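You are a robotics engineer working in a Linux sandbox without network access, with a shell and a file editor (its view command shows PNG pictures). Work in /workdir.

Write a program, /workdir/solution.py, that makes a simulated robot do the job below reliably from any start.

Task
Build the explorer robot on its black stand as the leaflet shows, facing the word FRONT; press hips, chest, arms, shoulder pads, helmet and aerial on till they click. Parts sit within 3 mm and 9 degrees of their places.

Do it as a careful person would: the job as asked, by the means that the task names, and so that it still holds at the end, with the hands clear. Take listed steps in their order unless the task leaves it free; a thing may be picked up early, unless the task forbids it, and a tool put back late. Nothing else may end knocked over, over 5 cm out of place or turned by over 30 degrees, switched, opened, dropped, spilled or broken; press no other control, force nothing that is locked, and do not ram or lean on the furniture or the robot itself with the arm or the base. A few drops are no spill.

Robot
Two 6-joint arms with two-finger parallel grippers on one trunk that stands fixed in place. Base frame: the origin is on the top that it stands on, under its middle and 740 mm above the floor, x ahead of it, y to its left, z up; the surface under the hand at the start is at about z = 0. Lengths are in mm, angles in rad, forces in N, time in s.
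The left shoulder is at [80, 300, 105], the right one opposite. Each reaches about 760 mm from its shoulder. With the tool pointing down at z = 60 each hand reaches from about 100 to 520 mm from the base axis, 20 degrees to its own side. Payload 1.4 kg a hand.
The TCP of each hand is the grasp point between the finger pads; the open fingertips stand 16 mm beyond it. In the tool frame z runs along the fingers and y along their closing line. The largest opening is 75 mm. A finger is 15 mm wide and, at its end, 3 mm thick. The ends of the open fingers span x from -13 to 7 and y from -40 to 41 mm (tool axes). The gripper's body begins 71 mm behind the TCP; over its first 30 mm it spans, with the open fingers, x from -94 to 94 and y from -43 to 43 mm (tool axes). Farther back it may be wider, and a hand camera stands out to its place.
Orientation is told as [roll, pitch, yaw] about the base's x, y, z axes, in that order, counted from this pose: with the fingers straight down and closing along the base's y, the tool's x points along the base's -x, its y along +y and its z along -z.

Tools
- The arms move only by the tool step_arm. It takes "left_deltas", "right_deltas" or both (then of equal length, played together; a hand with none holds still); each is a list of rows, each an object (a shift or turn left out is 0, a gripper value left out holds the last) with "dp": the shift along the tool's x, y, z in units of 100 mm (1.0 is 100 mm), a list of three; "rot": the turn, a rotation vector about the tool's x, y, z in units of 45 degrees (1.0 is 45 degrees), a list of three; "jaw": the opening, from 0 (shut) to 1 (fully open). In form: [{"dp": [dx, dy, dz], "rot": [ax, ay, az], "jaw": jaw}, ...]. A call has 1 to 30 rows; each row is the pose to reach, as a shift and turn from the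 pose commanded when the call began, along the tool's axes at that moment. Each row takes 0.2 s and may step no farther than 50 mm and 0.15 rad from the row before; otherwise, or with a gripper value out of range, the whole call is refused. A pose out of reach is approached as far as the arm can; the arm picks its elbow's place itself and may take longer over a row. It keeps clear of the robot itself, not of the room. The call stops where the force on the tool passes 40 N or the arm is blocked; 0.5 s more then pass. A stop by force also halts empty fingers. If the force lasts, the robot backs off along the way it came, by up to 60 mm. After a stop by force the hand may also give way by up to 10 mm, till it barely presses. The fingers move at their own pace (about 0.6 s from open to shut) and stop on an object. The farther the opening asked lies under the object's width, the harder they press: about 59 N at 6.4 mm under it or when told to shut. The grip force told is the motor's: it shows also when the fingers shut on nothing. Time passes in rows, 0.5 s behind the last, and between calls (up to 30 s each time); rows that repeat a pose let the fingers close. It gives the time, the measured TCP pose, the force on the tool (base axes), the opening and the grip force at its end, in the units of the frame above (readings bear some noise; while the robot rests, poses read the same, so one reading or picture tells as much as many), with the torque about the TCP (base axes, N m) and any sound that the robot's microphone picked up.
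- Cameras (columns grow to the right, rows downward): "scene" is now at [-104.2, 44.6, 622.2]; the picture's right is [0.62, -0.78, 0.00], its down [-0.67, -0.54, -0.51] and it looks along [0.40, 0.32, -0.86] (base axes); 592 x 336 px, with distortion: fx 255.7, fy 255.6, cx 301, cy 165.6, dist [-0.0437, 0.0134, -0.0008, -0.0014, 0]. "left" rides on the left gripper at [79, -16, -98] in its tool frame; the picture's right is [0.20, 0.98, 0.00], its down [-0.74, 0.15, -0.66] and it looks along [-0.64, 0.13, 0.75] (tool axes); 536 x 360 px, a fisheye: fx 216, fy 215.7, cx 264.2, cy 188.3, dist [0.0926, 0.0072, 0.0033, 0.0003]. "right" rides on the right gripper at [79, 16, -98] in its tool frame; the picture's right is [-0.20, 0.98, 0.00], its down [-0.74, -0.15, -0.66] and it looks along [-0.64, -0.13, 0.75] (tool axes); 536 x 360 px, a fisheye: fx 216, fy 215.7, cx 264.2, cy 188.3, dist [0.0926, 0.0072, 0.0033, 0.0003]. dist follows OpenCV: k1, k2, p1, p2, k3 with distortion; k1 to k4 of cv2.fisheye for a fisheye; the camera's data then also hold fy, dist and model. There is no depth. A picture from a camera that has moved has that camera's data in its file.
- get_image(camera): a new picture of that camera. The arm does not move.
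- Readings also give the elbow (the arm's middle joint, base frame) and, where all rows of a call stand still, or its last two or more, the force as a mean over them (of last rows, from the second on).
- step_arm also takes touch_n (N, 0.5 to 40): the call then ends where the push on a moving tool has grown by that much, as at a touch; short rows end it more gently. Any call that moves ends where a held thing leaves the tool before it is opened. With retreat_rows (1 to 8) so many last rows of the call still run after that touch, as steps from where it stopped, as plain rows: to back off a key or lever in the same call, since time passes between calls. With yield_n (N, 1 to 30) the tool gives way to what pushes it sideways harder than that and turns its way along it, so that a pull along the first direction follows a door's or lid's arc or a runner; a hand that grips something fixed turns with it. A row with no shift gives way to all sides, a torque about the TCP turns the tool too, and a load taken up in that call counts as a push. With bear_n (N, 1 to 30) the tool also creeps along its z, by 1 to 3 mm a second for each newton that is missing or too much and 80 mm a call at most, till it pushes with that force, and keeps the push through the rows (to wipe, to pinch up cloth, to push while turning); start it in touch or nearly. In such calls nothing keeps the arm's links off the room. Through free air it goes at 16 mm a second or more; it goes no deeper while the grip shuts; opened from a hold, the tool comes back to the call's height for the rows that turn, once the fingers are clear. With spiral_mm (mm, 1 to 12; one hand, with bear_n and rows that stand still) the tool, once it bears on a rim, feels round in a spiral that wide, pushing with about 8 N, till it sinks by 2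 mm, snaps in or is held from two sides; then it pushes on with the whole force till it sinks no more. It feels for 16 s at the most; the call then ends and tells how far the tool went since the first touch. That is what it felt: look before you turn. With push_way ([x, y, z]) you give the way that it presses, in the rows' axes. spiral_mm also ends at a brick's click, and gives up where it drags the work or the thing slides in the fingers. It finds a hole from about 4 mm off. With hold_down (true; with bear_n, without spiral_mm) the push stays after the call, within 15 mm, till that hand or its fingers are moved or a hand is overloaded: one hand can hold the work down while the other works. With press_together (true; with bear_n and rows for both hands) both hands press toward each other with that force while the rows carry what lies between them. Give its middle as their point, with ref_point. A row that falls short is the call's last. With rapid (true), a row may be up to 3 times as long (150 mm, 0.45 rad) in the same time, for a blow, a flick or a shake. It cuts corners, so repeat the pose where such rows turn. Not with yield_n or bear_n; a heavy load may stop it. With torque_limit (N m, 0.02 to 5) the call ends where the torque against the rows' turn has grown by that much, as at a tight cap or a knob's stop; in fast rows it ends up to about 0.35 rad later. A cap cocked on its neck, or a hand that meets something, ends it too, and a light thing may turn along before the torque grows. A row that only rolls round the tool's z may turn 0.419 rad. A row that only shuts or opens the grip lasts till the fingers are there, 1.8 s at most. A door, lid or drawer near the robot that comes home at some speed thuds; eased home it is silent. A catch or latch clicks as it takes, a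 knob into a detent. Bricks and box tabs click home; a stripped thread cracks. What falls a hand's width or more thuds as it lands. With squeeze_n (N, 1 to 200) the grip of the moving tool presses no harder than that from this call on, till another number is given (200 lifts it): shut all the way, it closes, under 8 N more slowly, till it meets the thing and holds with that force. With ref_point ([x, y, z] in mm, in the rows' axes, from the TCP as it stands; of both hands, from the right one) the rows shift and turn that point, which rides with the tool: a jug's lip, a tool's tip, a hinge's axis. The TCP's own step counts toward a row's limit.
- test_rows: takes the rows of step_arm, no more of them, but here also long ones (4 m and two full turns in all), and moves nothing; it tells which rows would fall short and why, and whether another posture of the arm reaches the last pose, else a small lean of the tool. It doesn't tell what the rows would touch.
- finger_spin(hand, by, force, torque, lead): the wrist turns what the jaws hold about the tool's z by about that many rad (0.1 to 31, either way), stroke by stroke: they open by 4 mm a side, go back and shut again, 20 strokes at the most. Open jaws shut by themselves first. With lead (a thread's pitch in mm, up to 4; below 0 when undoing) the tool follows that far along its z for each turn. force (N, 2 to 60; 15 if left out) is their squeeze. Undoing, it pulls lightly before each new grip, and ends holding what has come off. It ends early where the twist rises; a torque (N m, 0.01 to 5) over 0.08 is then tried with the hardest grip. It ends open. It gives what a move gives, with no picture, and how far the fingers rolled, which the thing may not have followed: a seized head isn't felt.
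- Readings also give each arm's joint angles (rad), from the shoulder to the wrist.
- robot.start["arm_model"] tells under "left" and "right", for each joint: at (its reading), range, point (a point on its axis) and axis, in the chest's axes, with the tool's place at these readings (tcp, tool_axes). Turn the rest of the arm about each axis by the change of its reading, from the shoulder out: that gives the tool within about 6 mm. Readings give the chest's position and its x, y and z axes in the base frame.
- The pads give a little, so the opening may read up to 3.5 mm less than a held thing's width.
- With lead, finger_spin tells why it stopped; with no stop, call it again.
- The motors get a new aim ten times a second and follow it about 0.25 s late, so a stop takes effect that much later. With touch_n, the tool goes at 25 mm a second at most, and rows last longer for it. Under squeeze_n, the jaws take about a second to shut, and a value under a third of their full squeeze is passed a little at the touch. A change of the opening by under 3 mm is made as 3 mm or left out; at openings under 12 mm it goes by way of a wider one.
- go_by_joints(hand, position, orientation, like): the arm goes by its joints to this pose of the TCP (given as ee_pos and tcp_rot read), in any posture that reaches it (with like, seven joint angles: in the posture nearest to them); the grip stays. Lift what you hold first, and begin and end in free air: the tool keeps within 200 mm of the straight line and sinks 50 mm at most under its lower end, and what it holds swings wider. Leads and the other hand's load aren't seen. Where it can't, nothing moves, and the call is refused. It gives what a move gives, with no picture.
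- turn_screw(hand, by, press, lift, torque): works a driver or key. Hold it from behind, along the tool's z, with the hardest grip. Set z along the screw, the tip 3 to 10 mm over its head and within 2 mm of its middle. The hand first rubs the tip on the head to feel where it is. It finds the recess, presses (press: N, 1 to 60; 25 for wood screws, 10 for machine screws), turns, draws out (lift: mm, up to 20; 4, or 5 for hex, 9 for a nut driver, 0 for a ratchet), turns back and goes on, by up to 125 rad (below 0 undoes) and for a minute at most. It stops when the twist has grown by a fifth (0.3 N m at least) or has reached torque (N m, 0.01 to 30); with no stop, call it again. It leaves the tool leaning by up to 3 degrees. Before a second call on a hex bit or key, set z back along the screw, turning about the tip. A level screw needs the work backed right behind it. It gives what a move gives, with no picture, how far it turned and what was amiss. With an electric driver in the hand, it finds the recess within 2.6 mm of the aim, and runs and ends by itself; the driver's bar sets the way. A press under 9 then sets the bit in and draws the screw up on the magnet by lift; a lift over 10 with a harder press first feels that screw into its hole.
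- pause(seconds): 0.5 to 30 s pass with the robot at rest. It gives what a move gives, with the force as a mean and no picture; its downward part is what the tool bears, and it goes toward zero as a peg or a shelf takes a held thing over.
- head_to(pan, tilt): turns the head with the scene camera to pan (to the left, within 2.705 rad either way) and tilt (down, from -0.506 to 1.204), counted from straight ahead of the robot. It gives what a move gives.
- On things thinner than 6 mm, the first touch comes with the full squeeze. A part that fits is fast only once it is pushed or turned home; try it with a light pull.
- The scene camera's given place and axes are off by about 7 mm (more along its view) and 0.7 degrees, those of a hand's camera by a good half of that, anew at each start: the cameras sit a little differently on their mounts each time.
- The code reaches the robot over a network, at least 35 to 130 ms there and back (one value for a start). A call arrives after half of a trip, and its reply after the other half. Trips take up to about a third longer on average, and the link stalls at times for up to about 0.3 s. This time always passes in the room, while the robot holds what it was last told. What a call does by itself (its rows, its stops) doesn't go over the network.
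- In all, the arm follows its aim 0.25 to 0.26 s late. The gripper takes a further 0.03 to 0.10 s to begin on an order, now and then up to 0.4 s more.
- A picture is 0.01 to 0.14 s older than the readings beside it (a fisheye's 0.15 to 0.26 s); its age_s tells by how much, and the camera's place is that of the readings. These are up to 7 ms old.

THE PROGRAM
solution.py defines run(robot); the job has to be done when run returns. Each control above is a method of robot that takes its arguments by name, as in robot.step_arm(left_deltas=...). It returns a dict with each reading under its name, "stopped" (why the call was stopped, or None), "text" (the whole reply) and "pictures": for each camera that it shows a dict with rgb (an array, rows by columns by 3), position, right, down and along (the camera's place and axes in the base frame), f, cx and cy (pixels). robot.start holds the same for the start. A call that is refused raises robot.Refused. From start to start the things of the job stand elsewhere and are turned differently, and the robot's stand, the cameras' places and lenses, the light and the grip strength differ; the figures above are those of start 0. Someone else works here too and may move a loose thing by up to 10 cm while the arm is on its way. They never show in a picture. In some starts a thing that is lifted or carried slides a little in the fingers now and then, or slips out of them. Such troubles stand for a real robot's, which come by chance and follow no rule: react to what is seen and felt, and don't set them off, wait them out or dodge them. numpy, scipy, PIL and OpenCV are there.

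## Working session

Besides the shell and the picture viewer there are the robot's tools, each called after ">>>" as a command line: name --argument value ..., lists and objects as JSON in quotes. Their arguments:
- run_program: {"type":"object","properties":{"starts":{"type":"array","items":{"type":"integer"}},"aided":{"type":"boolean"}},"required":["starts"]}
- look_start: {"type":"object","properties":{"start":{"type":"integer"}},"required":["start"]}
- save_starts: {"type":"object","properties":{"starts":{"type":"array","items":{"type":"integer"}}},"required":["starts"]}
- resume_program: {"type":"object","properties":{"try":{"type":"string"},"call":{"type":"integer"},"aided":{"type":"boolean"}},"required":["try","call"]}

Start 0 reads:
t: 0.0
left_ee_pos: [397.7, 294.2, 119.0]
left_tcp_rot: [-0.01, 0.009, 0.003]
left_wrist_force: [0.2, -0.1, -0.1]
left_ft_torque: [0.0, 0.01, -0.03]
left_width: 75.1
left_gripper_force: 0.1
left_joint angles: [0.01, 0.44, 0.0, 1.312, 1.4, 1.56, 0.014]
left_elbow: [192.0, 298.9, 343.8]
right_ee_pos: [298.8, -240.3, 127.4]
right_tcp_rot: [0.009, 0.004, 0.015]
right_wrist_force: [-0.8, 0.2, 1.2]
right_ft_torque: [-0.03, 0.0, 0.02]
right_width: 75.1
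right_gripper_force: 0.1
right_joint angles: [0.206, 0.066, 0.0, 1.749, 1.33, 1.562, 0.19]
right_elbow: [97.0, -292.1, 368.1]
chest position: [0.2, 0.2, 105.0]
chest axes: [[1.0, 0.0, 0.0], [0.0, 1.0, 0.0], [0.0, 0.0, 1.0]]
head pan, tilt: [0.675, 1.037]
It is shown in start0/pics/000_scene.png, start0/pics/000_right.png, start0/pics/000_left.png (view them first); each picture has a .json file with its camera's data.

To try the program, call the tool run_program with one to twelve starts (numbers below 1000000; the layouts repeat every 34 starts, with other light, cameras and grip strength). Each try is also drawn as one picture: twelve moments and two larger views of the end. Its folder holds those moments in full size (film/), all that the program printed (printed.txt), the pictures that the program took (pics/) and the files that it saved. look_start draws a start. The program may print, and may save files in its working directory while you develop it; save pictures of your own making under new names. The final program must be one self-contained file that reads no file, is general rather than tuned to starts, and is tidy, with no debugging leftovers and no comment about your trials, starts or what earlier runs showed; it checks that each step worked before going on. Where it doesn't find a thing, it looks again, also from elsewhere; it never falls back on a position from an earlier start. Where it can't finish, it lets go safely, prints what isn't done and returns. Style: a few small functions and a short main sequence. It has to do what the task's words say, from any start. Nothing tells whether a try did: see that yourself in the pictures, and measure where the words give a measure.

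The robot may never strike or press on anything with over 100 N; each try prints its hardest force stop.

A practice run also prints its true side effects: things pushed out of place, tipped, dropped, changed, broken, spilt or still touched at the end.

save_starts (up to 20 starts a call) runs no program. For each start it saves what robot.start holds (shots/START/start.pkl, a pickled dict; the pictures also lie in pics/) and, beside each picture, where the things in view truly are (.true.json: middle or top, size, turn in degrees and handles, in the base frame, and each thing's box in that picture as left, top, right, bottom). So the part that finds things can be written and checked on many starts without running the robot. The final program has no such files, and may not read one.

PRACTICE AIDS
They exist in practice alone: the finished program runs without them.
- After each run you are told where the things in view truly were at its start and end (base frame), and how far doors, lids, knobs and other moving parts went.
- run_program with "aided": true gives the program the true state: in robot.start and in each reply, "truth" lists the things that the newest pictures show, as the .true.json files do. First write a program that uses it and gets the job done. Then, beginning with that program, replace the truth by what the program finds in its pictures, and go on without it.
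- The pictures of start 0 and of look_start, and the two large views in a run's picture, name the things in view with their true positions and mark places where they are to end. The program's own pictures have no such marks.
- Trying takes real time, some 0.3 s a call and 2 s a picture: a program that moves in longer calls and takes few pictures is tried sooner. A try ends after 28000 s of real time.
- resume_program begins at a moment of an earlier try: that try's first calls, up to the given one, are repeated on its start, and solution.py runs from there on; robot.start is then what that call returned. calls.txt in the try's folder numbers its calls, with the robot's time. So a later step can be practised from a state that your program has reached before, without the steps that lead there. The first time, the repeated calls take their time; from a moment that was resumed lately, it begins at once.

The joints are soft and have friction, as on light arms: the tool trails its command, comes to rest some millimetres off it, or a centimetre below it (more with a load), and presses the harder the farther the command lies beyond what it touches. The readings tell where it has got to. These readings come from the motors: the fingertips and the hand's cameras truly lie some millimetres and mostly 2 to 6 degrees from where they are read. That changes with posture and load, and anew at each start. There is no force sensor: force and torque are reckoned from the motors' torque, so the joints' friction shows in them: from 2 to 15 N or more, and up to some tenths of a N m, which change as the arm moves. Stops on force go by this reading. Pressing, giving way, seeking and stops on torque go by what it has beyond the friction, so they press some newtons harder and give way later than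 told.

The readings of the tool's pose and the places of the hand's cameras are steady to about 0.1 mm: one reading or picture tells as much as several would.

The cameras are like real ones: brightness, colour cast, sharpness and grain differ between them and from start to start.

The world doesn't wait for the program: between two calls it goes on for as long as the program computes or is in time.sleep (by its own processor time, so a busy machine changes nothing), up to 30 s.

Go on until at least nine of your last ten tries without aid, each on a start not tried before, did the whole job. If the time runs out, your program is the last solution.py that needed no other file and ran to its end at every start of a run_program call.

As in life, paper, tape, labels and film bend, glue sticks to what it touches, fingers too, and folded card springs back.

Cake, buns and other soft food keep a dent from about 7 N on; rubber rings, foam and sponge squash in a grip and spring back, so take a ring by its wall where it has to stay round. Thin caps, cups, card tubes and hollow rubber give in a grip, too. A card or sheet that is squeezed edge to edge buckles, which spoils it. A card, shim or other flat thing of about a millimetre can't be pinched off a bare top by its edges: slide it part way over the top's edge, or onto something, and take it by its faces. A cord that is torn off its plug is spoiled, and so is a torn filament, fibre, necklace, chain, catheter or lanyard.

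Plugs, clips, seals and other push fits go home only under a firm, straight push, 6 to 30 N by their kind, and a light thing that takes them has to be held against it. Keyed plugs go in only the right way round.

```bash
cd /workdir; ls -laR . | head -50; cat start0/pics/*.json; nproc; python3 -V; pip list 2>/dev/null
```

```text
.:
total 16
drwxr-xr-x  4 agent agent 4096 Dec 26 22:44 .
drwxr-xr-x 22 root  root  4096 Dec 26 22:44 ..
drwxr-xr-x  2 agent agent 4096 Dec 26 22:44 pics
drwxr-xr-x  3 agent agent 4096 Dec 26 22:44 start0

./pics:
total 8
drwxr-xr-x 2 agent agent 4096 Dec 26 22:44 .
drwxr-xr-x 4 agent agent 4096 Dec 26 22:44 ..

./start0:
total 12
drwxr-xr-x 3 agent agent 4096 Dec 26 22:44 .
drwxr-xr-x 4 agent agent 4096 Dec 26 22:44 ..
drwxr-xr-x 2 agent agent 4096 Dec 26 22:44 pics

./start0/pics:
total 864
drwxr-xr-x 2 agent agent   4096 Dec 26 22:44 .
drwxr-xr-x 3 agent agent   4096 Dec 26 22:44 ..
-rw-r--r-- 1 agent agent    269 Jan  1  1970 000_left.json
-rw-r--r-- 1 agent agent 298176 Jan  1  1970 000_left.png
-rw-r--r-- 1 agent agent    271 Jan  1  1970 000_right.json
-rw-r--r-- 1 agent agent 241735 Jan  1  1970 000_right.png
-rw-r--r-- 1 agent agent    272 Jan  1  1970 000_scene.json
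-rw-r--r-- 1 agent agent 318147 Jan  1  1970 000_scene.png
{"position": [318.8, 279.6, 217.8], "right": [-0.2069, 0.9783, -0.0096], "down": [0.7433, 0.1635, 0.6486], "along": [0.6362, 0.127, -0.761], "f": 216.0, "cx": 264.2, "cy": 188.3, "fy": 215.7, "dist": [0.0926, 0.0072, 0.0033, 0.0003], "model": "fisheye", "age_s": 0.197}{"position": [219.7, -225.0, 225.5], "right": [0.1888, 0.982, 0.0072], "down": [0.7429, -0.1477, 0.6529], "along": [0.6423, -0.1179, -0.7574], "f": 216.0, "cx": 264.2, "cy": 188.3, "fy": 215.7, "dist": [0.0926, 0.0072, 0.0033, 0.0003], "model": "fisheye", "age_s": 0.226}{"position": [-104.2, 44.6, 622.2], "right": [0.6249, -0.7807, 0.0], "down": [-0.6722, -0.538, -0.5085], "along": [0.397, 0.3178, -0.861], "f": 255.7, "cx": 301.0, "cy": 165.6, "fy": 255.6, "dist": [-0.0437, 0.0134, -0.0008, -0.0014, 0], "model": "radial", "age_s": 0.125}2
Python 3.13.15
```

View /workdir/start0/pics/000_scene.png

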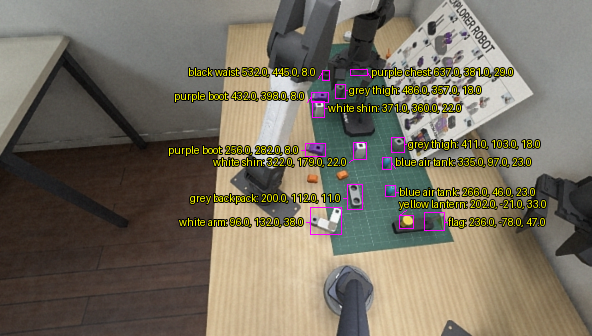

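View /workdir/start0/pics/000_right.png

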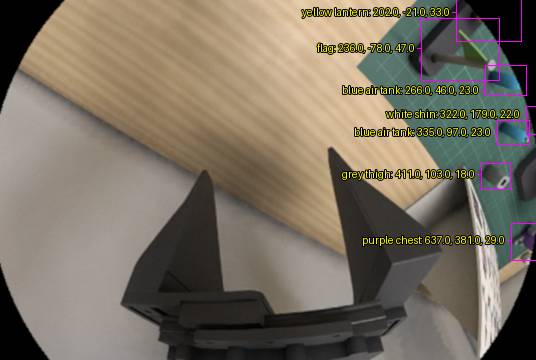

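View /workdir/start0/pics/000_left.png

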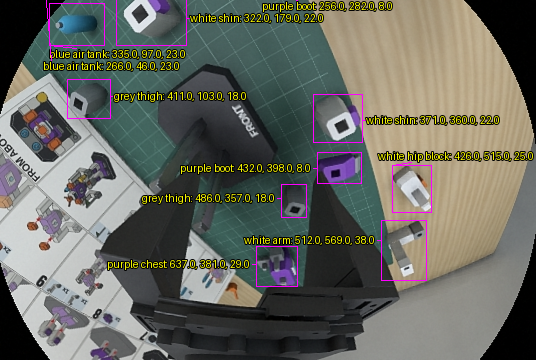

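>>> save_starts --starts '[0,1,2,3,4,5,6,7,8,9,10,11,12,13,14,15,16,17,18,19]'

```text
shots/0: start.pkl, pics/000_scene.true.json, pics/000_right.true.json, pics/000_left.true.json
shots/1: start.pkl, pics/000_scene.true.json, pics/000_right.true.json, pics/000_left.true.json
shots/2: start.pkl, pics/000_scene.true.json, pics/000_right.true.json, pics/000_left.true.json
shots/3: start.pkl, pics/000_scene.true.json, pics/000_right.true.json, pics/000_left.true.json
shots/4: start.pkl, pics/000_scene.true.json, pics/000_right.true.json, pics/000_left.true.json
shots/5: start.pkl, pics/000_scene.true.json, pics/000_right.true.json, pics/000_left.true.json
shots/6: start.pkl, pics/000_scene.true.json, pics/000_right.true.json, pics/000_left.true.json
shots/7: start.pkl, pics/000_scene.true.json, pics/000_right.true.json, pics/000_left.true.json
start 8: the simulator could not run this start; take another
shots/9: start.pkl, pics/000_scene.true.json, pics/000_right.true.json, pics/000_left.true.json
shots/10: start.pkl, pics/000_scene.true.json, pics/000_right.true.json, pics/000_left.true.json
shots/11: start.pkl, pics/000_scene.true.json, pics/000_right.true.json, pics/000_left.true.json
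shots/12: start.pkl, pics/000_scene.true.json, pics/000_right.true.json, pics/000_left.true.json
shots/13: start.pkl, pics/000_scene.true.json, pics/000_right.true.json, pics/000_left.true.json
shots/14: start.pkl, pics/000_scene.true.json, pics/000_right.true.json, pics/000_left.true.json
shots/15: start.pkl, pics/000_scene.true.json, pics/000_right.true.json, pics/000_left.true.json
shots/16: start.pkl, pics/000_scene.true.json, pics/000_right.true.json, pics/000_left.true.json
shots/17: start.pkl, pics/000_scene.true.json, pics/000_right.true.json, pics/000_left.true.json
shots/18: start.pkl, pics/000_scene.true.json, pics/000_right.true.json, pics/000_left.true.json
shots/19: start.pkl, pics/000_scene.true.json, pics/000_right.true.json, pics/000_left.true.json
```

>>> look_start --start 1

```text
t: 0.0
left_ee_pos: [186.5, 629.4, 114.7]
left_tcp_rot: [0.002, 0.008, 0.017]
left_wrist_force: [0.6, 0.1, 0.0]
left_ft_torque: [-0.03, 0.01, 0.01]
left_width: 75.1
left_gripper_force: 0.0
left_joint angles: [-1.091, 0.387, 0.0, 1.403, 1.354, 1.58, -1.073]
left_elbow: [114.9, 406.0, 349.0]
right_ee_pos: [299.0, -242.4, 126.7]
right_tcp_rot: [0.007, 0.009, 0.004]
right_wrist_force: [-0.4, 0.4, 0.3]
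right_ft_torque: [-0.04, -0.02, 0.03]
right_width: 75.1
right_gripper_force: 0.0
right_joint angles: [0.195, 0.068, 0.0, 1.751, 1.33, 1.562, 0.192]
right_elbow: [97.0, -293.0, 368.0]
chest position: [-0.1, -0.1, 105.1]
chest axes: [[1.0, 0.0, 0.0], [0.0, 1.0, 0.0], [0.0, 0.0, 1.0]]
head pan, tilt: [0.319, 0.944]
pictures: runs/002_start1/pics/000_scene.png, runs/002_start1/pics/000_right.png, runs/002_start1/pics/000_left.png
```

View /workdir/runs/002_start1/pics/000_scene.png

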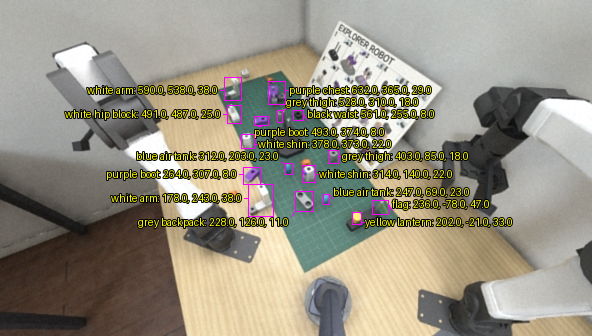

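```bash
cd /workdir; python3 -c "
import json,glob,os
for s in range(20):
    f=f'shots/{s}/pics/000_scene.true.json'
    if not os.path.exists(f): continue
    d=json.load(open(f))
    print(s, [k for k in d])
    if s<6:
      for t in d['things']: print('   ',t['name'],t['centre'],t['size'],t['yaw'],t['tilt'],{k:v for k,v in t.items() if k not in ('name','centre','size','yaw','tilt','box','foot_top_z')})
    else: print(len(d['things']), sorted(set(t['name'] for t in d['things'])))
"
mkdir -p v; python3 -c "
import cv2, numpy as np
ims=[cv2.imread(f'shots/{s}/pics/000_scene.png') for s in [0,1,2,3,4,5,6,7,9]]
cv2.imwrite('v/a.png', np.vstack([np.hstack(ims[i*3:i*3+3]) for i in range(3)]))
"
```

```text
0 ['time_s', 'things']
    purple boot [432.0, 398.0, 8.0] [28.0, 52.0, 16.0] -150.0 0 {}
    white shin [371.0, 360.0, 22.0] [28.0, 37.0, 44.0] -132.0 0 {}
    grey thigh [486.0, 357.0, 18.0] [26.0, 26.0, 36.0] 178.0 0 {}
    purple boot [256.0, 282.0, 8.0] [28.0, 52.0, 16.0] -158.0 0 {}
    white shin [322.0, 179.0, 22.0] [28.0, 37.0, 44.0] -136.0 0 {}
    grey thigh [411.0, 103.0, 18.0] [26.0, 26.0, 36.0] -113.0 0 {}
    black waist [532.0, 445.0, 8.0] [34.0, 26.0, 16.0] -150.0 0 {}
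    blue air tank [335.0, 97.0, 23.0] [16.0, 16.0, 46.0] -137.0 0 {}
    blue air tank [266.0, 46.0, 23.0] [16.0, 16.0, 46.0] -163.0 0 {}
    grey backpack [200.0, 112.0, 11.0] [59.0, 24.0, 22.0] -136.0 0 {}
    flag [236.0, -78.0, 47.0] [36.0, 8.0, 88.0] -135.0 3 {}
    yellow lantern [202.0, -21.0, 33.0] [22.0, 22.0, 57.0] -135.0 0 {}
    white hip block [426.0, 515.0, 25.0] [68.0, 32.0, 50.0] -114.0 0 {}
    purple chest [637.0, 381.0, 29.0] [93.0, 65.0, 58.0] -147.0 0 {}
    white arm [512.0, 569.0, 38.0] [37.0, 65.0, 75.0] -129.0 0 {}
    white arm [96.0, 132.0, 38.0] [37.0, 65.0, 75.0] -163.0 0 {}
1 ['time_s', 'things']
    purple boot [493.0, 374.0, 8.0] [28.0, 52.0, 16.0] -153.0 0 {}
    white shin [378.0, 373.0, 22.0] [28.0, 37.0, 44.0] -157.0 0 {}
    grey thigh [528.0, 310.0, 18.0] [26.0, 26.0, 36.0] -156.0 0 {}
    purple boot [264.0, 307.0, 8.0] [28.0, 52.0, 16.0] -110.0 0 {}
    white shin [314.0, 140.0, 22.0] [28.0, 37.0, 44.0] -130.0 0 {}
    grey thigh [403.0, 85.0, 18.0] [26.0, 26.0, 36.0] -124.0 0 {}
    black waist [561.0, 255.0, 8.0] [34.0, 26.0, 16.0] -133.0 0 {}
    blue air tank [312.0, 203.0, 23.0] [16.0, 16.0, 46.0] -142.0 0 {}
    blue air tank [247.0, 69.0, 23.0] [16.0, 16.0, 46.0] -156.0 0 {}
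    grey backpack [228.0, 126.0, 11.0] [59.0, 24.0, 22.0] -124.0 0 {}
    flag [236.0, -78.0, 47.0] [36.0, 8.0, 88.0] -135.0 3 {}
    yellow lantern [202.0, -21.0, 33.0] [22.0, 22.0, 57.0] -135.0 0 {}
    white hip block [491.0, 487.0, 25.0] [68.0, 32.0, 50.0] -133.0 0 {}
    purple chest [632.0, 365.0, 29.0] [93.0, 65.0, 58.0] -156.0 0 {}
    white arm [590.0, 538.0, 38.0] [37.0, 65.0, 75.0] -126.0 0 {}
    white arm [178.0, 243.0, 38.0] [37.0, 65.0, 75.0] -131.0 0 {}
2 ['time_s', 'things']
    purple boot [365.0, 445.0, 8.0] [28.0, 52.0, 16.0] -113.0 0 {}
    white shin [377.0, 349.0, 22.0] [28.0, 37.0, 44.0] -105.0 0 {}
    grey thigh [526.0, 301.0, 18.0] [26.0, 26.0, 36.0] -154.0 0 {}
    purple boot [234.0, 302.0, 8.0] [28.0, 52.0, 16.0] -146.0 0 {}
    white shin [325.0, 159.0, 22.0] [28.0, 37.0, 44.0] -158.0 0 {}
    grey thigh [357.0, 84.0, 18.0] [26.0, 26.0, 36.0] -154.0 0 {}
    black waist [533.0, 381.0, 8.0] [34.0, 26.0, 16.0] -163.0 0 {}
    blue air tank [308.0, 47.0, 23.0] [16.0, 16.0, 46.0] -150.0 0 {}
    blue air tank [296.0, 5.0, 23.0] [16.0, 16.0, 46.0] -98.0 0 {}
    grey backpack [246.0, 71.0, 11.0] [59.0, 24.0, 22.0] -136.0 0 {}
    flag [236.0, -78.0, 47.0] [36.0, 8.0, 88.0] -135.0 3 {}
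    yellow lantern [202.0, -21.0, 33.0] [22.0, 22.0, 57.0] -135.0 0 {}
    white hip block [504.0, 495.0, 25.0] [68.0, 32.0, 50.0] -108.0 0 {}
    purple chest [643.0, 371.0, 29.0] [93.0, 65.0, 58.0] -141.0 0 {}
    white arm [549.0, 584.0, 38.0] [37.0, 65.0, 75.0] -129.0 0 {}
    white arm [148.0, 234.0, 38.0] [37.0, 65.0, 75.0] -119.0 0 {}
3 ['time_s', 'things']
    purple boot [315.0, 414.0, 8.0] [28.0, 52.0, 16.0] -123.0 0 {}
    white shin [501.0, 350.0, 22.0] [28.0, 37.0, 44.0] -133.0 0 {}
    grey thigh [584.0, 315.0, 18.0] [26.0, 26.0, 36.0] -144.0 0 {}
    purple boot [328.0, 298.0, 8.0] [28.0, 52.0, 16.0] -127.0 0 {}
    white shin [313.0, 153.0, 22.0] [28.0, 37.0, 44.0] -172.0 0 {}
    grey thigh [436.0, 143.0, 18.0] [26.0, 26.0, 36.0] -149.0 0 {}
    black waist [416.0, 439.0, 8.0] [34.0, 26.0, 16.0] -177.0 0 {}
    blue air tank [392.0, 72.0, 23.0] [16.0, 16.0, 46.0] -145.0 0 {}
    blue air tank [330.0, -13.0, 23.0] [16.0, 16.0, 46.0] -157.0 0 {}
    grey backpack [269.0, 72.0, 11.0] [59.0, 24.0, 22.0] -126.0 0 {}
    flag [236.0, -78.0, 47.0] [36.0, 8.0, 88.0] -135.0 3 {}
    yellow lantern [202.0, -21.0, 33.0] [22.0, 22.0, 57.0] -135.0 0 {}
    white hip block [571.0, 490.0, 25.0] [68.0, 32.0, 50.0] -127.0 0 {}
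    purple chest [646.0, 375.0, 29.0] [93.0, 65.0, 58.0] -131.0 0 {}
    white arm [482.0, 573.0, 38.0] [37.0, 65.0, 75.0] -111.0 0 {}
    white arm [77.0, 161.0, 38.0] [37.0, 65.0, 75.0] -126.0 0 {}
4 ['time_s', 'things']
    purple boot [521.0, 331.0, 8.0] [28.0, 52.0, 16.0] -143.0 0 {}
    white shin [388.0, 373.0, 22.0] [28.0, 37.0, 44.0] -130.0 0 {}
    grey thigh [575.0, 347.0, 18.0] [26.0, 26.0, 36.0] -153.0 0 {}
    purple boot [320.0, 350.0, 8.0] [28.0, 52.0, 16.0] -124.0 0 {}
    white shin [329.0, 146.0, 22.0] [28.0, 37.0, 44.0] -157.0 0 {}
    grey thigh [386.0, 111.0, 18.0] [26.0, 26.0, 36.0] -131.0 0 {}
    black waist [553.0, 451.0, 8.0] [34.0, 26.0, 16.0] -152.0 0 {}
    blue air tank [357.0, 183.0, 23.0] [16.0, 16.0, 46.0] -121.0 0 {}
    blue air tank [287.0, 79.0, 23.0] [16.0, 16.0, 46.0] -117.0 0 {}
    grey backpack [231.0, 96.0, 11.0] [59.0, 24.0, 22.0] -136.0 0 {}
    flag [236.0, -78.0, 47.0] [36.0, 8.0, 88.0] -135.0 3 {}
    yellow lantern [202.0, -21.0, 33.0] [22.0, 22.0, 57.0] -135.0 0 {}
    white hip block [497.0, 503.0, 25.0] [68.0, 32.0, 50.0] -110.0 0 {}
    purple chest [697.0, 285.0, 29.0] [93.0, 65.0, 58.0] -139.0 0 {}
    white arm [641.0, 477.0, 38.0] [37.0, 65.0, 75.0] -131.0 0 {}
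    white arm [121.0, 82.0, 38.0] [37.0, 65.0, 75.0] -120.0 0 {}
5 ['time_s', 'things']
    purple boot [471.0, 430.0, 8.0] [28.0, 52.0, 16.0] -176.0 0 {}
    white shin [384.0, 393.0, 22.0] [28.0, 37.0, 44.0] -97.0 0 {}
    grey thigh [507.0, 349.0, 18.0] [26.0, 26.0, 36.0] -123.0 0 {}
    purple boot [277.0, 309.0, 8.0] [28.0, 52.0, 16.0] -113.0 0 {}
    white shin [324.0, 172.0, 22.0] [28.0, 37.0, 44.0] -126.0 0 {}
    grey thigh [336.0, 111.0, 18.0] [26.0, 26.0, 36.0] -137.0 0 {}
    black waist [553.0, 474.0, 8.0] [34.0, 26.0, 16.0] -139.0 0 {}
    blue air tank [283.0, 131.0, 23.0] [16.0, 16.0, 46.0] -105.0 0 {}
    blue air tank [298.0, 76.0, 23.0] [16.0, 16.0, 46.0] -162.0 0 {}
    grey backpack [229.0, 95.0, 11.0] [59.0, 24.0, 22.0] -101.0 0 {}
    flag [236.0, -78.0, 47.0] [36.0, 8.0, 88.0] -135.0 3 {}
    yellow lantern [202.0, -21.0, 33.0] [22.0, 22.0, 57.0] -135.0 0 {}
    white hip block [485.0, 531.0, 25.0] [68.0, 32.0, 50.0] -100.0 0 {}
    purple chest [644.0, 394.0, 29.0] [93.0, 65.0, 58.0] -130.0 0 {}
    white arm [617.0, 527.0, 38.0] [37.0, 65.0, 75.0] -115.0 0 {}
    white arm [138.0, 35.0, 38.0] [37.0, 65.0, 75.0] -149.0 0 {}
6 ['time_s', 'things']
16 ['black waist', 'blue air tank', 'flag', 'grey backpack', 'grey thigh', 'purple boot', 'purple chest', 'white arm', 'white hip block', 'white shin', 'yellow lantern']
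7 ['time_s', 'things']
16 ['black waist', 'blue air tank', 'flag', 'grey backpack', 'grey thigh', 'purple boot', 'purple chest', 'white arm', 'white hip block', 'white shin', 'yellow lantern']
9 ['time_s', 'things']
16 ['black waist', 'blue air tank', 'flag', 'grey backpack', 'grey thigh', 'purple boot', 'purple chest', 'white arm', 'white hip block', 'white shin', 'yellow lantern']
10 ['time_s', 'things']
16 ['black waist', 'blue air tank', 'flag', 'grey backpack', 'grey thigh', 'purple boot', 'purple chest', 'white arm', 'white hip block', 'white shin', 'yellow lantern']
11 ['time_s', 'things']
16 ['black waist', 'blue air tank', 'flag', 'grey backpack', 'grey thigh', 'purple boot', 'purple chest', 'white arm', 'white hip block', 'white shin', 'yellow lantern']
12 ['time_s', 'things']
16 ['black waist', 'blue air tank', 'flag', 'grey backpack', 'grey thigh', 'purple boot', 'purple chest', 'white arm', 'white hip block', 'white shin', 'yellow lantern']
13 ['time_s', 'things']
16 ['black waist', 'blue air tank', 'flag', 'grey backpack', 'grey thigh', 'purple boot', 'purple chest', 'white arm', 'white hip block', 'white shin', 'yellow lantern']
14 ['time_s', 'things']
16 ['black waist', 'blue air tank', 'flag', 'grey backpack', 'grey thigh', 'purple boot', 'purple chest', 'white arm', 'white hip block', 'white shin', 'yellow lantern']
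15 ['time_s', 'things']
16 ['black waist', 'blue air tank', 'flag', 'grey backpack', 'grey thigh', 'purple boot', 'purple chest', 'white arm', 'white hip block', 'white shin', 'yellow lantern']
16 ['time_s', 'things']
16 ['blue air tank', 'flag', 'grey backpack', 'grey thigh', 'orange shoulder pad', 'purple boot', 'purple chest', 'white arm', 'white hip block', 'white shin', 'yellow lantern']
17 ['time_s', 'things']
16 ['black waist', 'blue air tank', 'flag', 'grey backpack', 'grey thigh', 'purple boot', 'purple chest', 'white arm', 'white hip block', 'white shin', 'yellow lantern']
18 ['time_s', 'things']
16 ['black waist', 'blue air tank', 'flag', 'grey backpack', 'grey thigh', 'purple boot', 'purple chest', 'white arm', 'white hip block', 'white shin', 'yellow lantern']
19 ['time_s', 'things']
16 ['black waist', 'blue air tank', 'flag', 'grey backpack', 'grey thigh', 'purple boot', 'purple chest', 'white arm', 'white hip block', 'white shin', 'yellow lantern']
```

View /workdir/v/a.png

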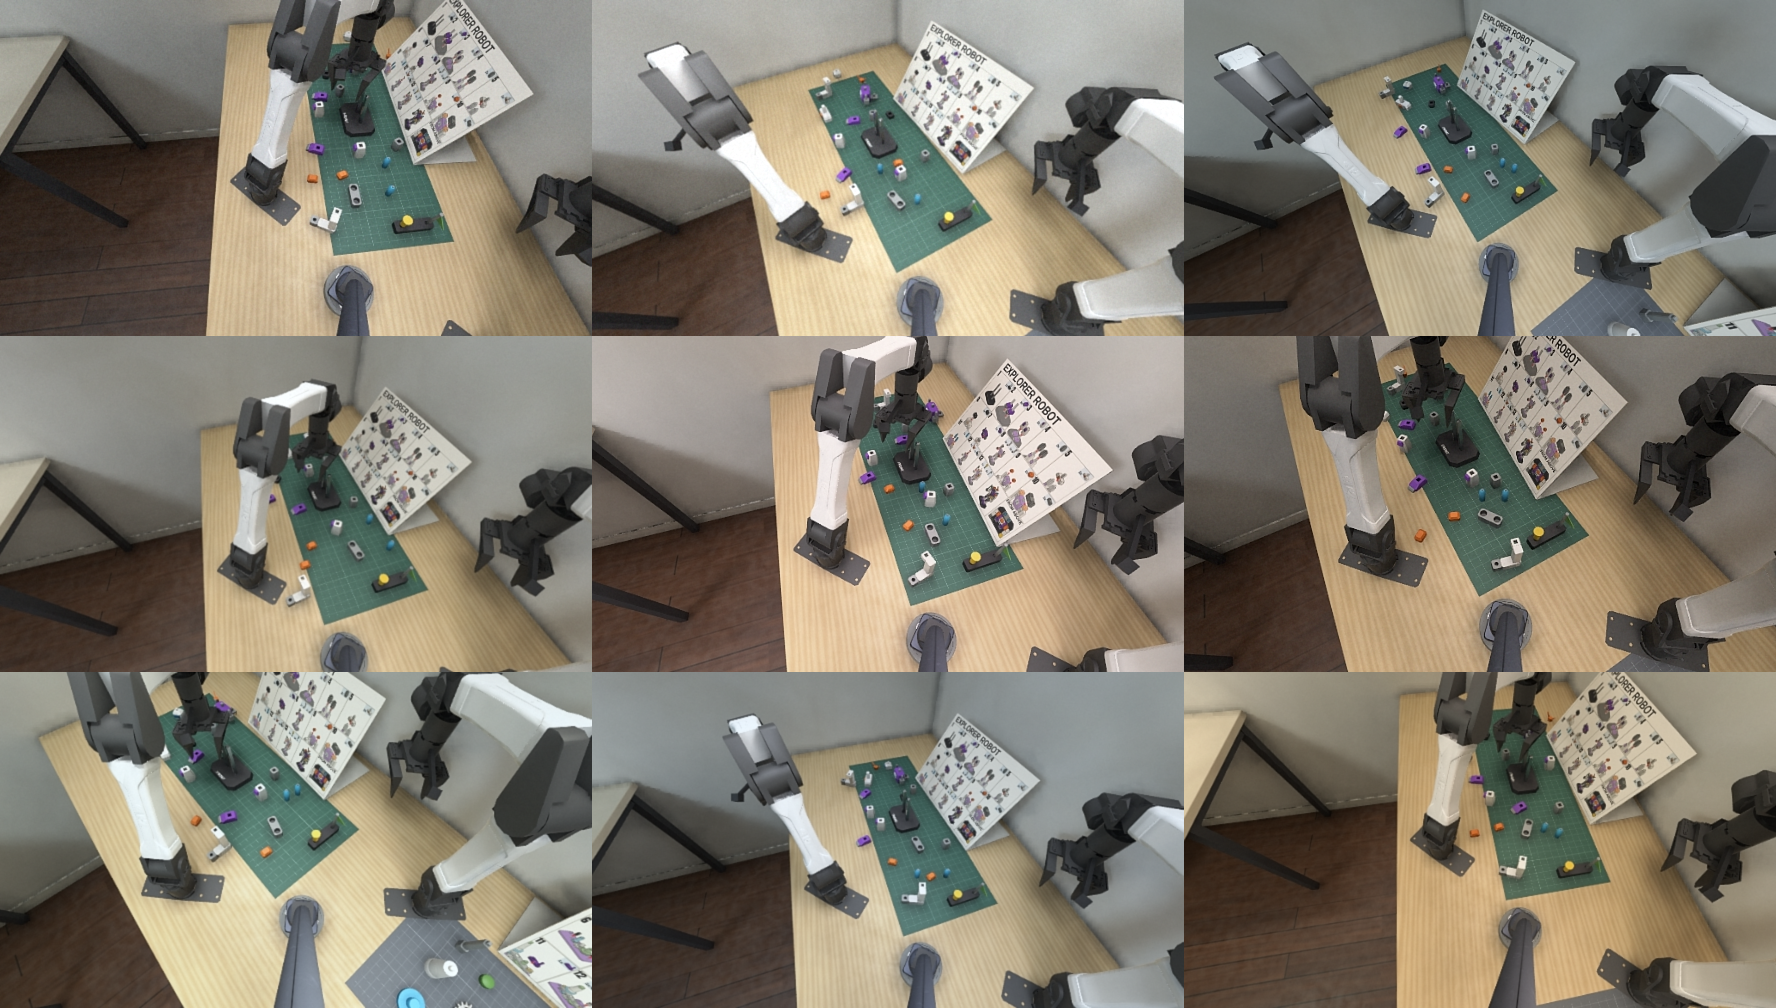

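```bash
cd /workdir; cat > util.py <<'E'
import numpy as np, cv2, json, pickle
from scipy.spatial.transform import Rotation as Rot
def loadcam(path):
    d=json.load(open(path.replace('.png','.json')))
    d={k:(np.array(v) if isinstance(v,list) else v) for k,v in d.items()}
    d['rgb']=cv2.imread(path)[:,:,::-1].copy()
    return d
def rays(c,uv):
    uv=np.asarray(uv,float).reshape(-1,1,2)
    K=np.array([[c['f'],0,c['cx']],[0,c['fy'],c['cy']],[0,0,1]])
    if c['model']=='fisheye': n=cv2.fisheye.undistortPoints(uv,K,np.array(c['dist'])[:4]).reshape(-1,2)
    else: n=cv2.undistortPoints(uv,K,np.array(c['dist'])).reshape(-1,2)
    return n[:,:1]*c['right']+n[:,1:]*c['down']+c['along']
def onz(c,uv,z=0):
    r=rays(c,uv); return c['position']+r*((z-c['position'][2])/r[:,2:])
E
python3 -c "
from util import *
c=loadcam('shots/1/pics/000_scene.png')
im=cv2.resize(c['rgb'][:,150:480,::-1],None,fx=4,fy=4,interpolation=cv2.INTER_CUBIC); cv2.imwrite('v/a.png',im)
print(onz(c,[[305,105],[380,175],[305,270],[399,218],[217,90],[283,72],[287,145]]))
"
```

```text
[[ 632.58455058  245.67951392    0.        ]
 [ 389.40676074  -81.48109376    0.        ]
 [  45.71809768   57.56933808    0.        ]
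 [ 259.40350105 -152.39749312    0.        ]
 [ 608.68117601  628.79238023    0.        ]
 [ 818.20763454  409.87797904    0.        ]
 [ 413.79138613  240.93863945    0.        ]]
```

View /workdir/v/a.png

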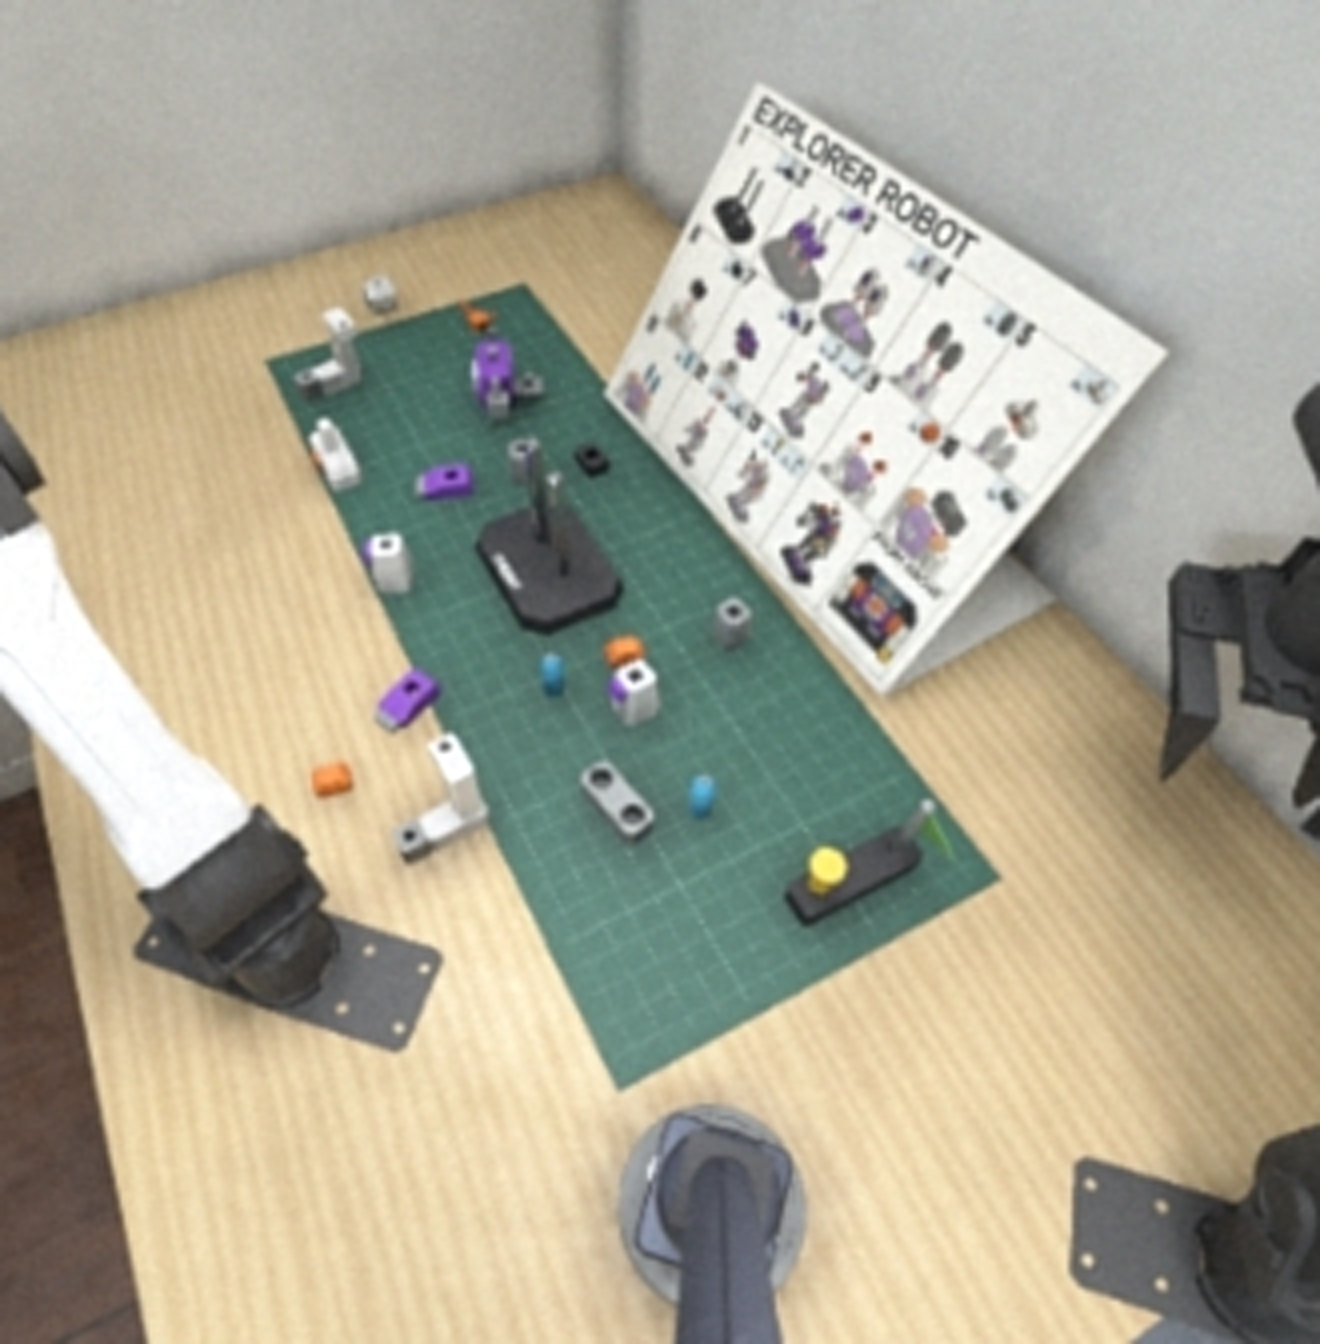

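```bash
cd /workdir; cat > base.py <<'E'
import numpy as np, time, os, pickle
from scipy.spatial.transform import Rotation as Rot
R0=np.diag([-1.,1,-1])
def rpy(r): return Rot.from_euler('xyz',r).as_matrix()@R0
def torpy(R): return Rot.from_matrix(R@R0).as_euler('xyz')
class H:
    def __init__(s,robot,hand='left'):
        s.r=robot; s.h=hand; s.last=robot.start
    def pose(s): return np.array(s.last[s.h+'_ee_pos']),rpy(s.last[s.h+'_tcp_rot'])
    def go(s,p,R,jaw=None,step=40,**kw):
        p0,Ra=s.pose()
        d=Ra.T@(np.array(p)-p0); w=Rot.from_matrix(Ra.T@R).as_rotvec()
        n=int(max(1,np.ceil(np.linalg.norm(d)/step),np.ceil(np.linalg.norm(w)/0.13)))
        rows=[{'dp':list(d*(i+1)/n/100),'rot':list(w*(i+1)/n/(np.pi/4))} for i in range(n)]
        if jaw is not None:
            for r in rows: r['jaw']=jaw
        t=time.time()
        s.last=s.r.step_arm(**{s.h+'_deltas':rows},**kw)
        p1,R1=s.pose()
        print('go',np.round(p,1),'->',p1,np.round(Rot.from_matrix(R.T@R1).as_rotvec(),3),s.last['stopped'],list(s.last.get('pictures',{})),round(time.time()-t,2))
        return s.last
def look(yaw,pitch,spin=0):
    return Rot.from_euler('z',yaw,degrees=True).as_matrix()@Rot.from_euler('y',-pitch,degrees=True).as_matrix()@R0@Rot.from_euler('z',spin,degrees=True).as_matrix()
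E
cat base.py > solution.py; cat >> solution.py <<'E'
def run(robot):
    print(os.getcwd(), os.listdir('.'), os.path.exists('/workdir/util.py'))
    print([k for k in dir(robot) if not k.startswith('_')])
    h=H(robot)
    p,R=h.pose()
    r=h.go([p[0],p[1],280],R)
    print(r['text'])
    for p in ([580,180,260],[520,120,260],[460,60,260],[400,0,260],[400,40,190],[460,90,190],[530,160,190],[590,220,190]):
        h.go(p,look(-45,65))
        t=time.time()
        r=robot.get_image(camera='left')
        print(time.time()-t)
    print(r['text'], r.keys())
E
```

```text
(no output)
```

>>> run_program --starts '[0]' --aided true

```text
start 0: the program ran to its end; ended at 12 s after 17 calls; force stops 0; side effects: none; picture: runs/003_start0/film.png
truly, at the start (base frame, mm): purple boot middle [432.0, 398.0, 8.0], turned -150.0 degrees; white shin middle [371.0, 360.0, 22.0], turned -132.0 degrees; grey thigh middle [486.0, 357.0, 18.0], turned 178.0 degrees; purple boot middle [256.0, 282.0, 8.0], turned -158.0 degrees; white shin middle [322.0, 179.0, 22.0], turned -136.0 degrees; grey thigh middle [411.0, 103.0, 18.0], turned -113.0 degrees; black waist middle [532.0, 445.0, 8.0], turned -150.0 degrees; blue air tank middle [335.0, 97.0, 23.0], turned -137.0 degrees; blue air tank middle [266.0, 46.0, 23.0], turned -163.0 degrees; grey backpack middle [200.0, 112.0, 11.0], turned -136.0 degrees; flag middle [236.0, -78.0, 47.0], turned -135.0 degrees; yellow lantern middle [202.0, -21.0, 33.0], turned -135.0 degrees; white hip block middle [426.0, 515.0, 25.0], turned -114.0 degrees; purple chest middle [637.0, 381.0, 29.0], turned -147.0 degrees; white arm middle [512.0, 569.0, 38.0], turned -129.0 degrees; white arm middle [96.0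, 132.0, 38.0], turned -163.0 degrees
truly, at the end (base frame, mm): purple boot middle [432.0, 398.0, 8.0], turned -150.0 degrees; white shin middle [371.0, 360.0, 22.0], turned -132.0 degrees; grey thigh middle [486.0, 357.0, 18.0], turned 178.0 degrees; purple boot middle [256.0, 282.0, 8.0], turned -158.0 degrees; white shin middle [322.0, 179.0, 22.0], turned -136.0 degrees; grey thigh middle [411.0, 103.0, 18.0], turned -113.0 degrees; black waist middle [532.0, 445.0, 8.0], turned -150.0 degrees; blue air tank middle [335.0, 97.0, 23.0], turned -137.0 degrees; blue air tank middle [266.0, 46.0, 23.0], turned -163.0 degrees; grey backpack middle [200.0, 112.0, 11.0], turned -136.0 degrees; flag middle [236.0, -78.0, 47.0], turned -135.0 degrees; yellow lantern middle [202.0, -21.0, 33.0], turned -135.0 degrees; purple chest middle [637.0, 381.0, 29.0], turned -147.0 degrees; white arm middle [96.0, 132.0, 38.0], turned -163.0 degrees; orange shoulder pad middle [173.0, 228.0, 8.0], turned -147.0 degrees; orange shoulder pad middle [234.0, 172.0, 8.0], turned -117.0 degrees
/workdir/runs/003_start0 ['.link', 'solution.py', 'printed.txt', 'pics'] True
['Refused', 'start']
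go [397.7 294.2 280. ] -> [398.4 293.6 154.3] [ 0.002 -0.023  0.001] None [] 0.27
t: 1.0
left_ee_pos: [398.4, 293.6, 154.3]
left_tcp_rot: [-0.012, -0.014, 0.002]
left_wrist_force: [-2.5, 0.6, -0.6]
left_ft_torque: [-0.01, -0.04, 0.02]
left_width: 75.1
left_gripper_force: 0.0
left_joint angles: [0.012, 0.438, 0.0, 1.169, 1.52, 1.56, 0.014]
left_elbow: [192.1, 298.0, 344.0]
left hand out of reach, approached as far as the arm can: row 2 (row 2: joint 4 at its end (1 is at the shoulder); short by 32.0 mm and 0.0 rad)
right_ee_pos: [298.8, -240.1, 127.4]
right_tcp_rot: [0.009, 0.004, 0.015]
right_wrist_force: [0.2, -0.5, -0.3]
right_ft_torque: [-0.01, 0.0, 0.0]
right_width: 75.1
right_gripper_force: 0.1
right_joint angles: [0.206, 0.066, 0.0, 1.749, 1.328, 1.562, 0.19]
right_elbow: [97.0, -292.1, 368.1]
left joints allow a turn about the tool's z of: [2.094, -2.094]
chest position: [0.2, 0.2, 105.0]
chest axes: [[1.0, 0.0, 0.0], [0.0, 1.0, 0.0], [0.0, 0.0, 1.0]]
head pan, tilt: [0.675, 1.037]
go [580 180 260] -> [576.2 186.3 257.7] [-0.024  0.036 -0.035] None [] 0.57
0.5013737678527832
go [520 120 260] -> [522.4 114.3 250.9] [ 0.054 -0.002  0.026] None [] 0.3
0.4251697063446045
go [460  60 260] -> [461.1  58.4 259.5] [ 0.008 -0.007  0.008] None [] 0.28
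0.5010347366333008
go [400   0 260] -> [403.3  -1.  258.2] [-0.016  0.007 -0.   ] None [] 0.31
0.3926882743835449
go [400  40 190] -> [396.5  44.2 177.7] [-0.032  0.057 -0.036] None [] 0.25
0.37487268447875977
go [460  90 190] -> [460.7  91.9 204. ] [-0.022 -0.051 -0.006] None [] 0.25
0.4681096076965332
go [530 160 190] -> [536.6 152.8 199.6] [ 0.002 -0.039  0.027] None [] 0.32
0.3969743251800537
go [590 220 190] -> [592.4 217.2 191.4] [ 0.003 -0.002  0.013] None [] 0.33
0.48958301544189453
taken dict_keys(['stopped', 'text', 'taken', 'truth', 'pictures'])
```

```bash
cd /workdir; ls runs/003_start0 runs/003_start0/*/; cat runs/003_start0/calls.txt; python3 -c "
import cv2, numpy as np,glob
fs=sorted(glob.glob('runs/003_start0/pics/*left.png'))[1:]
ims=[cv2.imread(f)[::-1,::-1] for f in fs]
while len(ims)<9: ims.append(ims[0]*0)
cv2.imwrite('v/a.png', np.vstack([np.hstack(ims[i*3:i*3+3]) for i in range(3)]))
"
```

```text
runs/003_start0:
calls.txt
film
film.png
pics
printed.txt
solution.py

runs/003_start0/film/:
00_0s.png
01_0s.png
02_6s.png
03_6s.png
04_6s.png
05_6s.png
06_12s.png
07_12s.png
08_12s.png
09_12s.png
10_12s.png
11_12s.png

runs/003_start0/pics/:
000_left.json
000_left.png
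000_right.json
000_right.png
000_scene.json
000_scene.png
003_left.json
003_left.png
005_left.json
005_left.png
008_left.json
008_left.png
010_left.json
010_left.png
012_left.json
012_left.png
014_left.json
014_left.png
016_left.json
016_left.png
019_left.json
019_left.png
1 1.0 s step_arm
2 3.7 s step_arm
3 3.8 s get_image
4 4.9 s step_arm
5 5.0 s get_image
6 6.2 s step_arm
7 6.2 s get_image
8 7.6 s step_arm
9 7.6 s get_image
10 8.6 s step_arm
11 8.6 s get_image
12 9.6 s step_arm
13 9.7 s get_image
14 10.8 s step_arm
15 10.9 s get_image
16 12.0 s step_arm
17 12.1 s get_image
```

View /workdir/v/a.png

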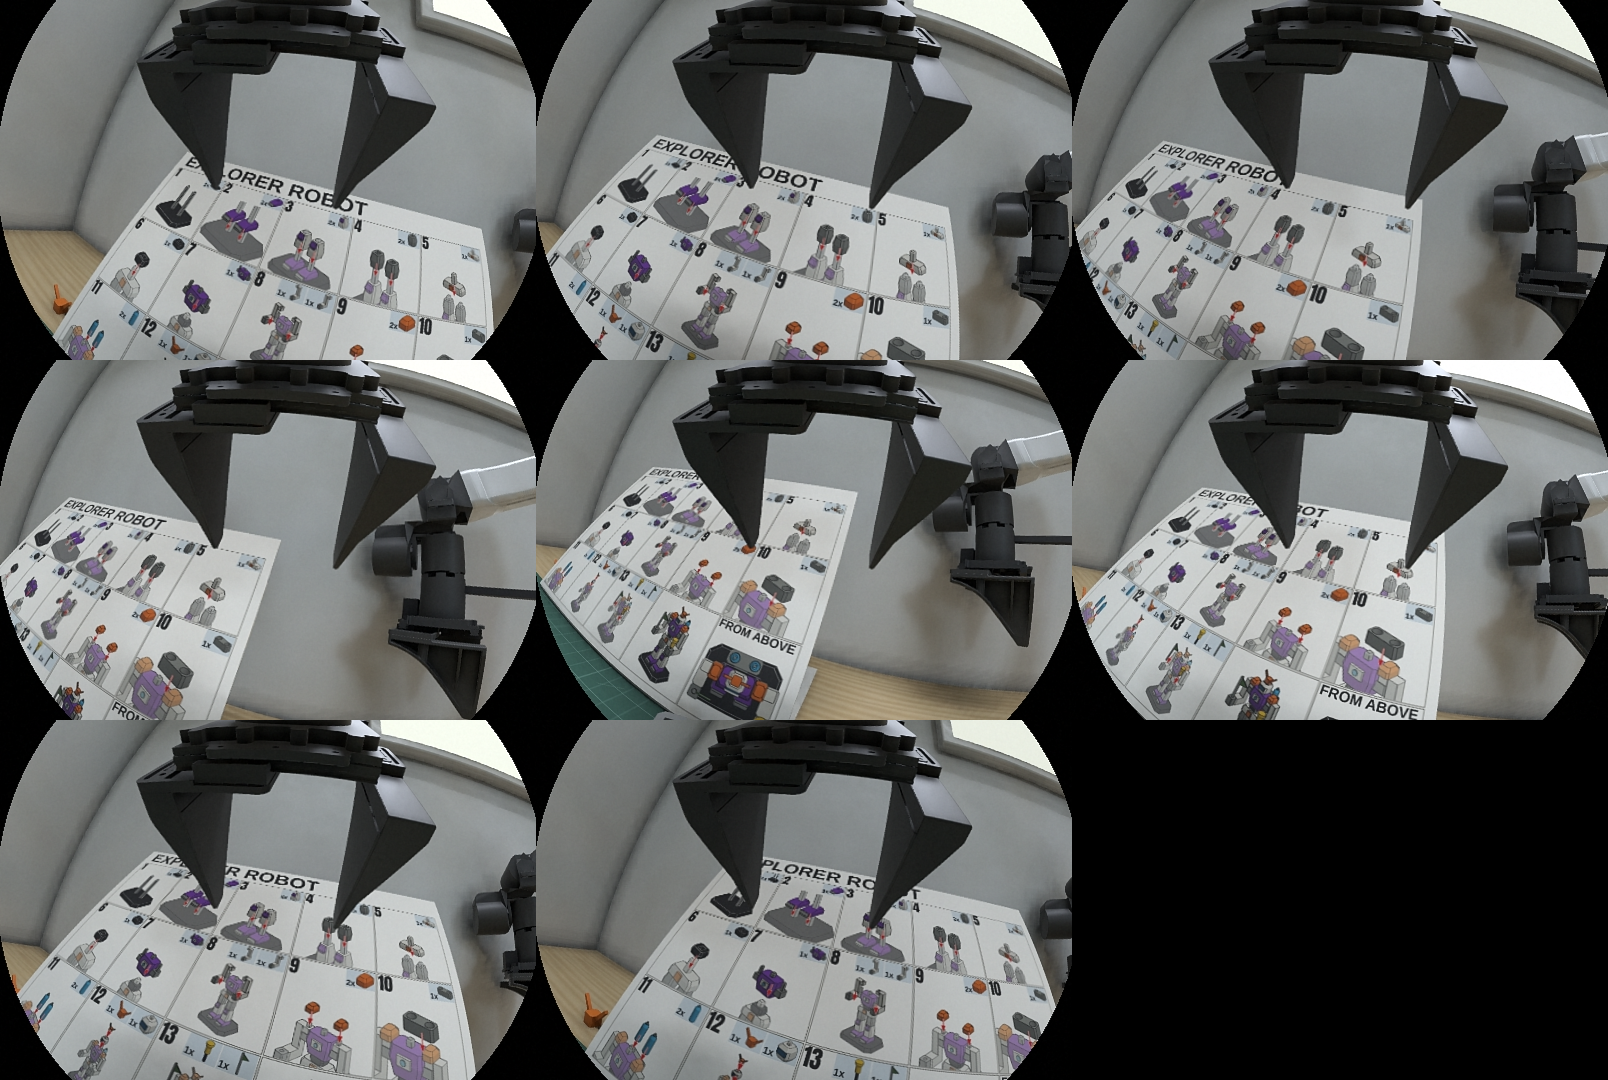

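```bash
cd /workdir; python3 -c "
from util import *
from scipy.optimize import least_squares
c=loadcam('shots/1/pics/000_scene.png')
b=onz(c,[[301.7,98.7],[371.2,173.2]],3); print(b)
r=rays(c,[[339,21],[442,88]])
def f(t):
    P=c['position']+r*t[:,None]
    e=b[1]-b[0]; e/=np.linalg.norm(e)
    return [(P[0]-b[0])@e,(P[1]-b[1])@e,P[0,2]-P[1,2]]
s=least_squares(f,[500,500.]); print(c['position']+r*s.x[:,None],s.fun)
"
```

```text
[[661.82451983 269.08693927   3.        ]
 [385.25222841 -53.37397215   3.        ]]
[[ 773.80749157  173.59270525  268.32115208]
 [ 498.31742857 -151.86053083  267.53846847]] [-0.41953944  1.14722073  0.78268361]
```

```bash
cd /workdir; cat base.py > solution.py; cat >> solution.py <<'E'
def run(robot):
    h=H(robot)
    h.go([450,250,230],look(-30,45))
    b0=np.array([662,269,3.]); e=np.array([385-662,-53-269,0.]); u=np.array([112,-97,265.])
    n=np.cross(u,e); n/=np.linalg.norm(n); n*=np.sign(n[2])
    for row,v in enumerate((0.75,0.45,0.2)):
        cols=range(5) if row%2==0 else range(4,-1,-1)
        for col in cols:
            c=b0+e*(col+0.5)/5+u*v+n*142
            R=look(-45,48)
            p=c-R@np.array([79,-16,-98.])
            h.go(p,R); h.go(p,R)
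            r=robot.get_image(camera='left')
E
```

```text
(no output)
```

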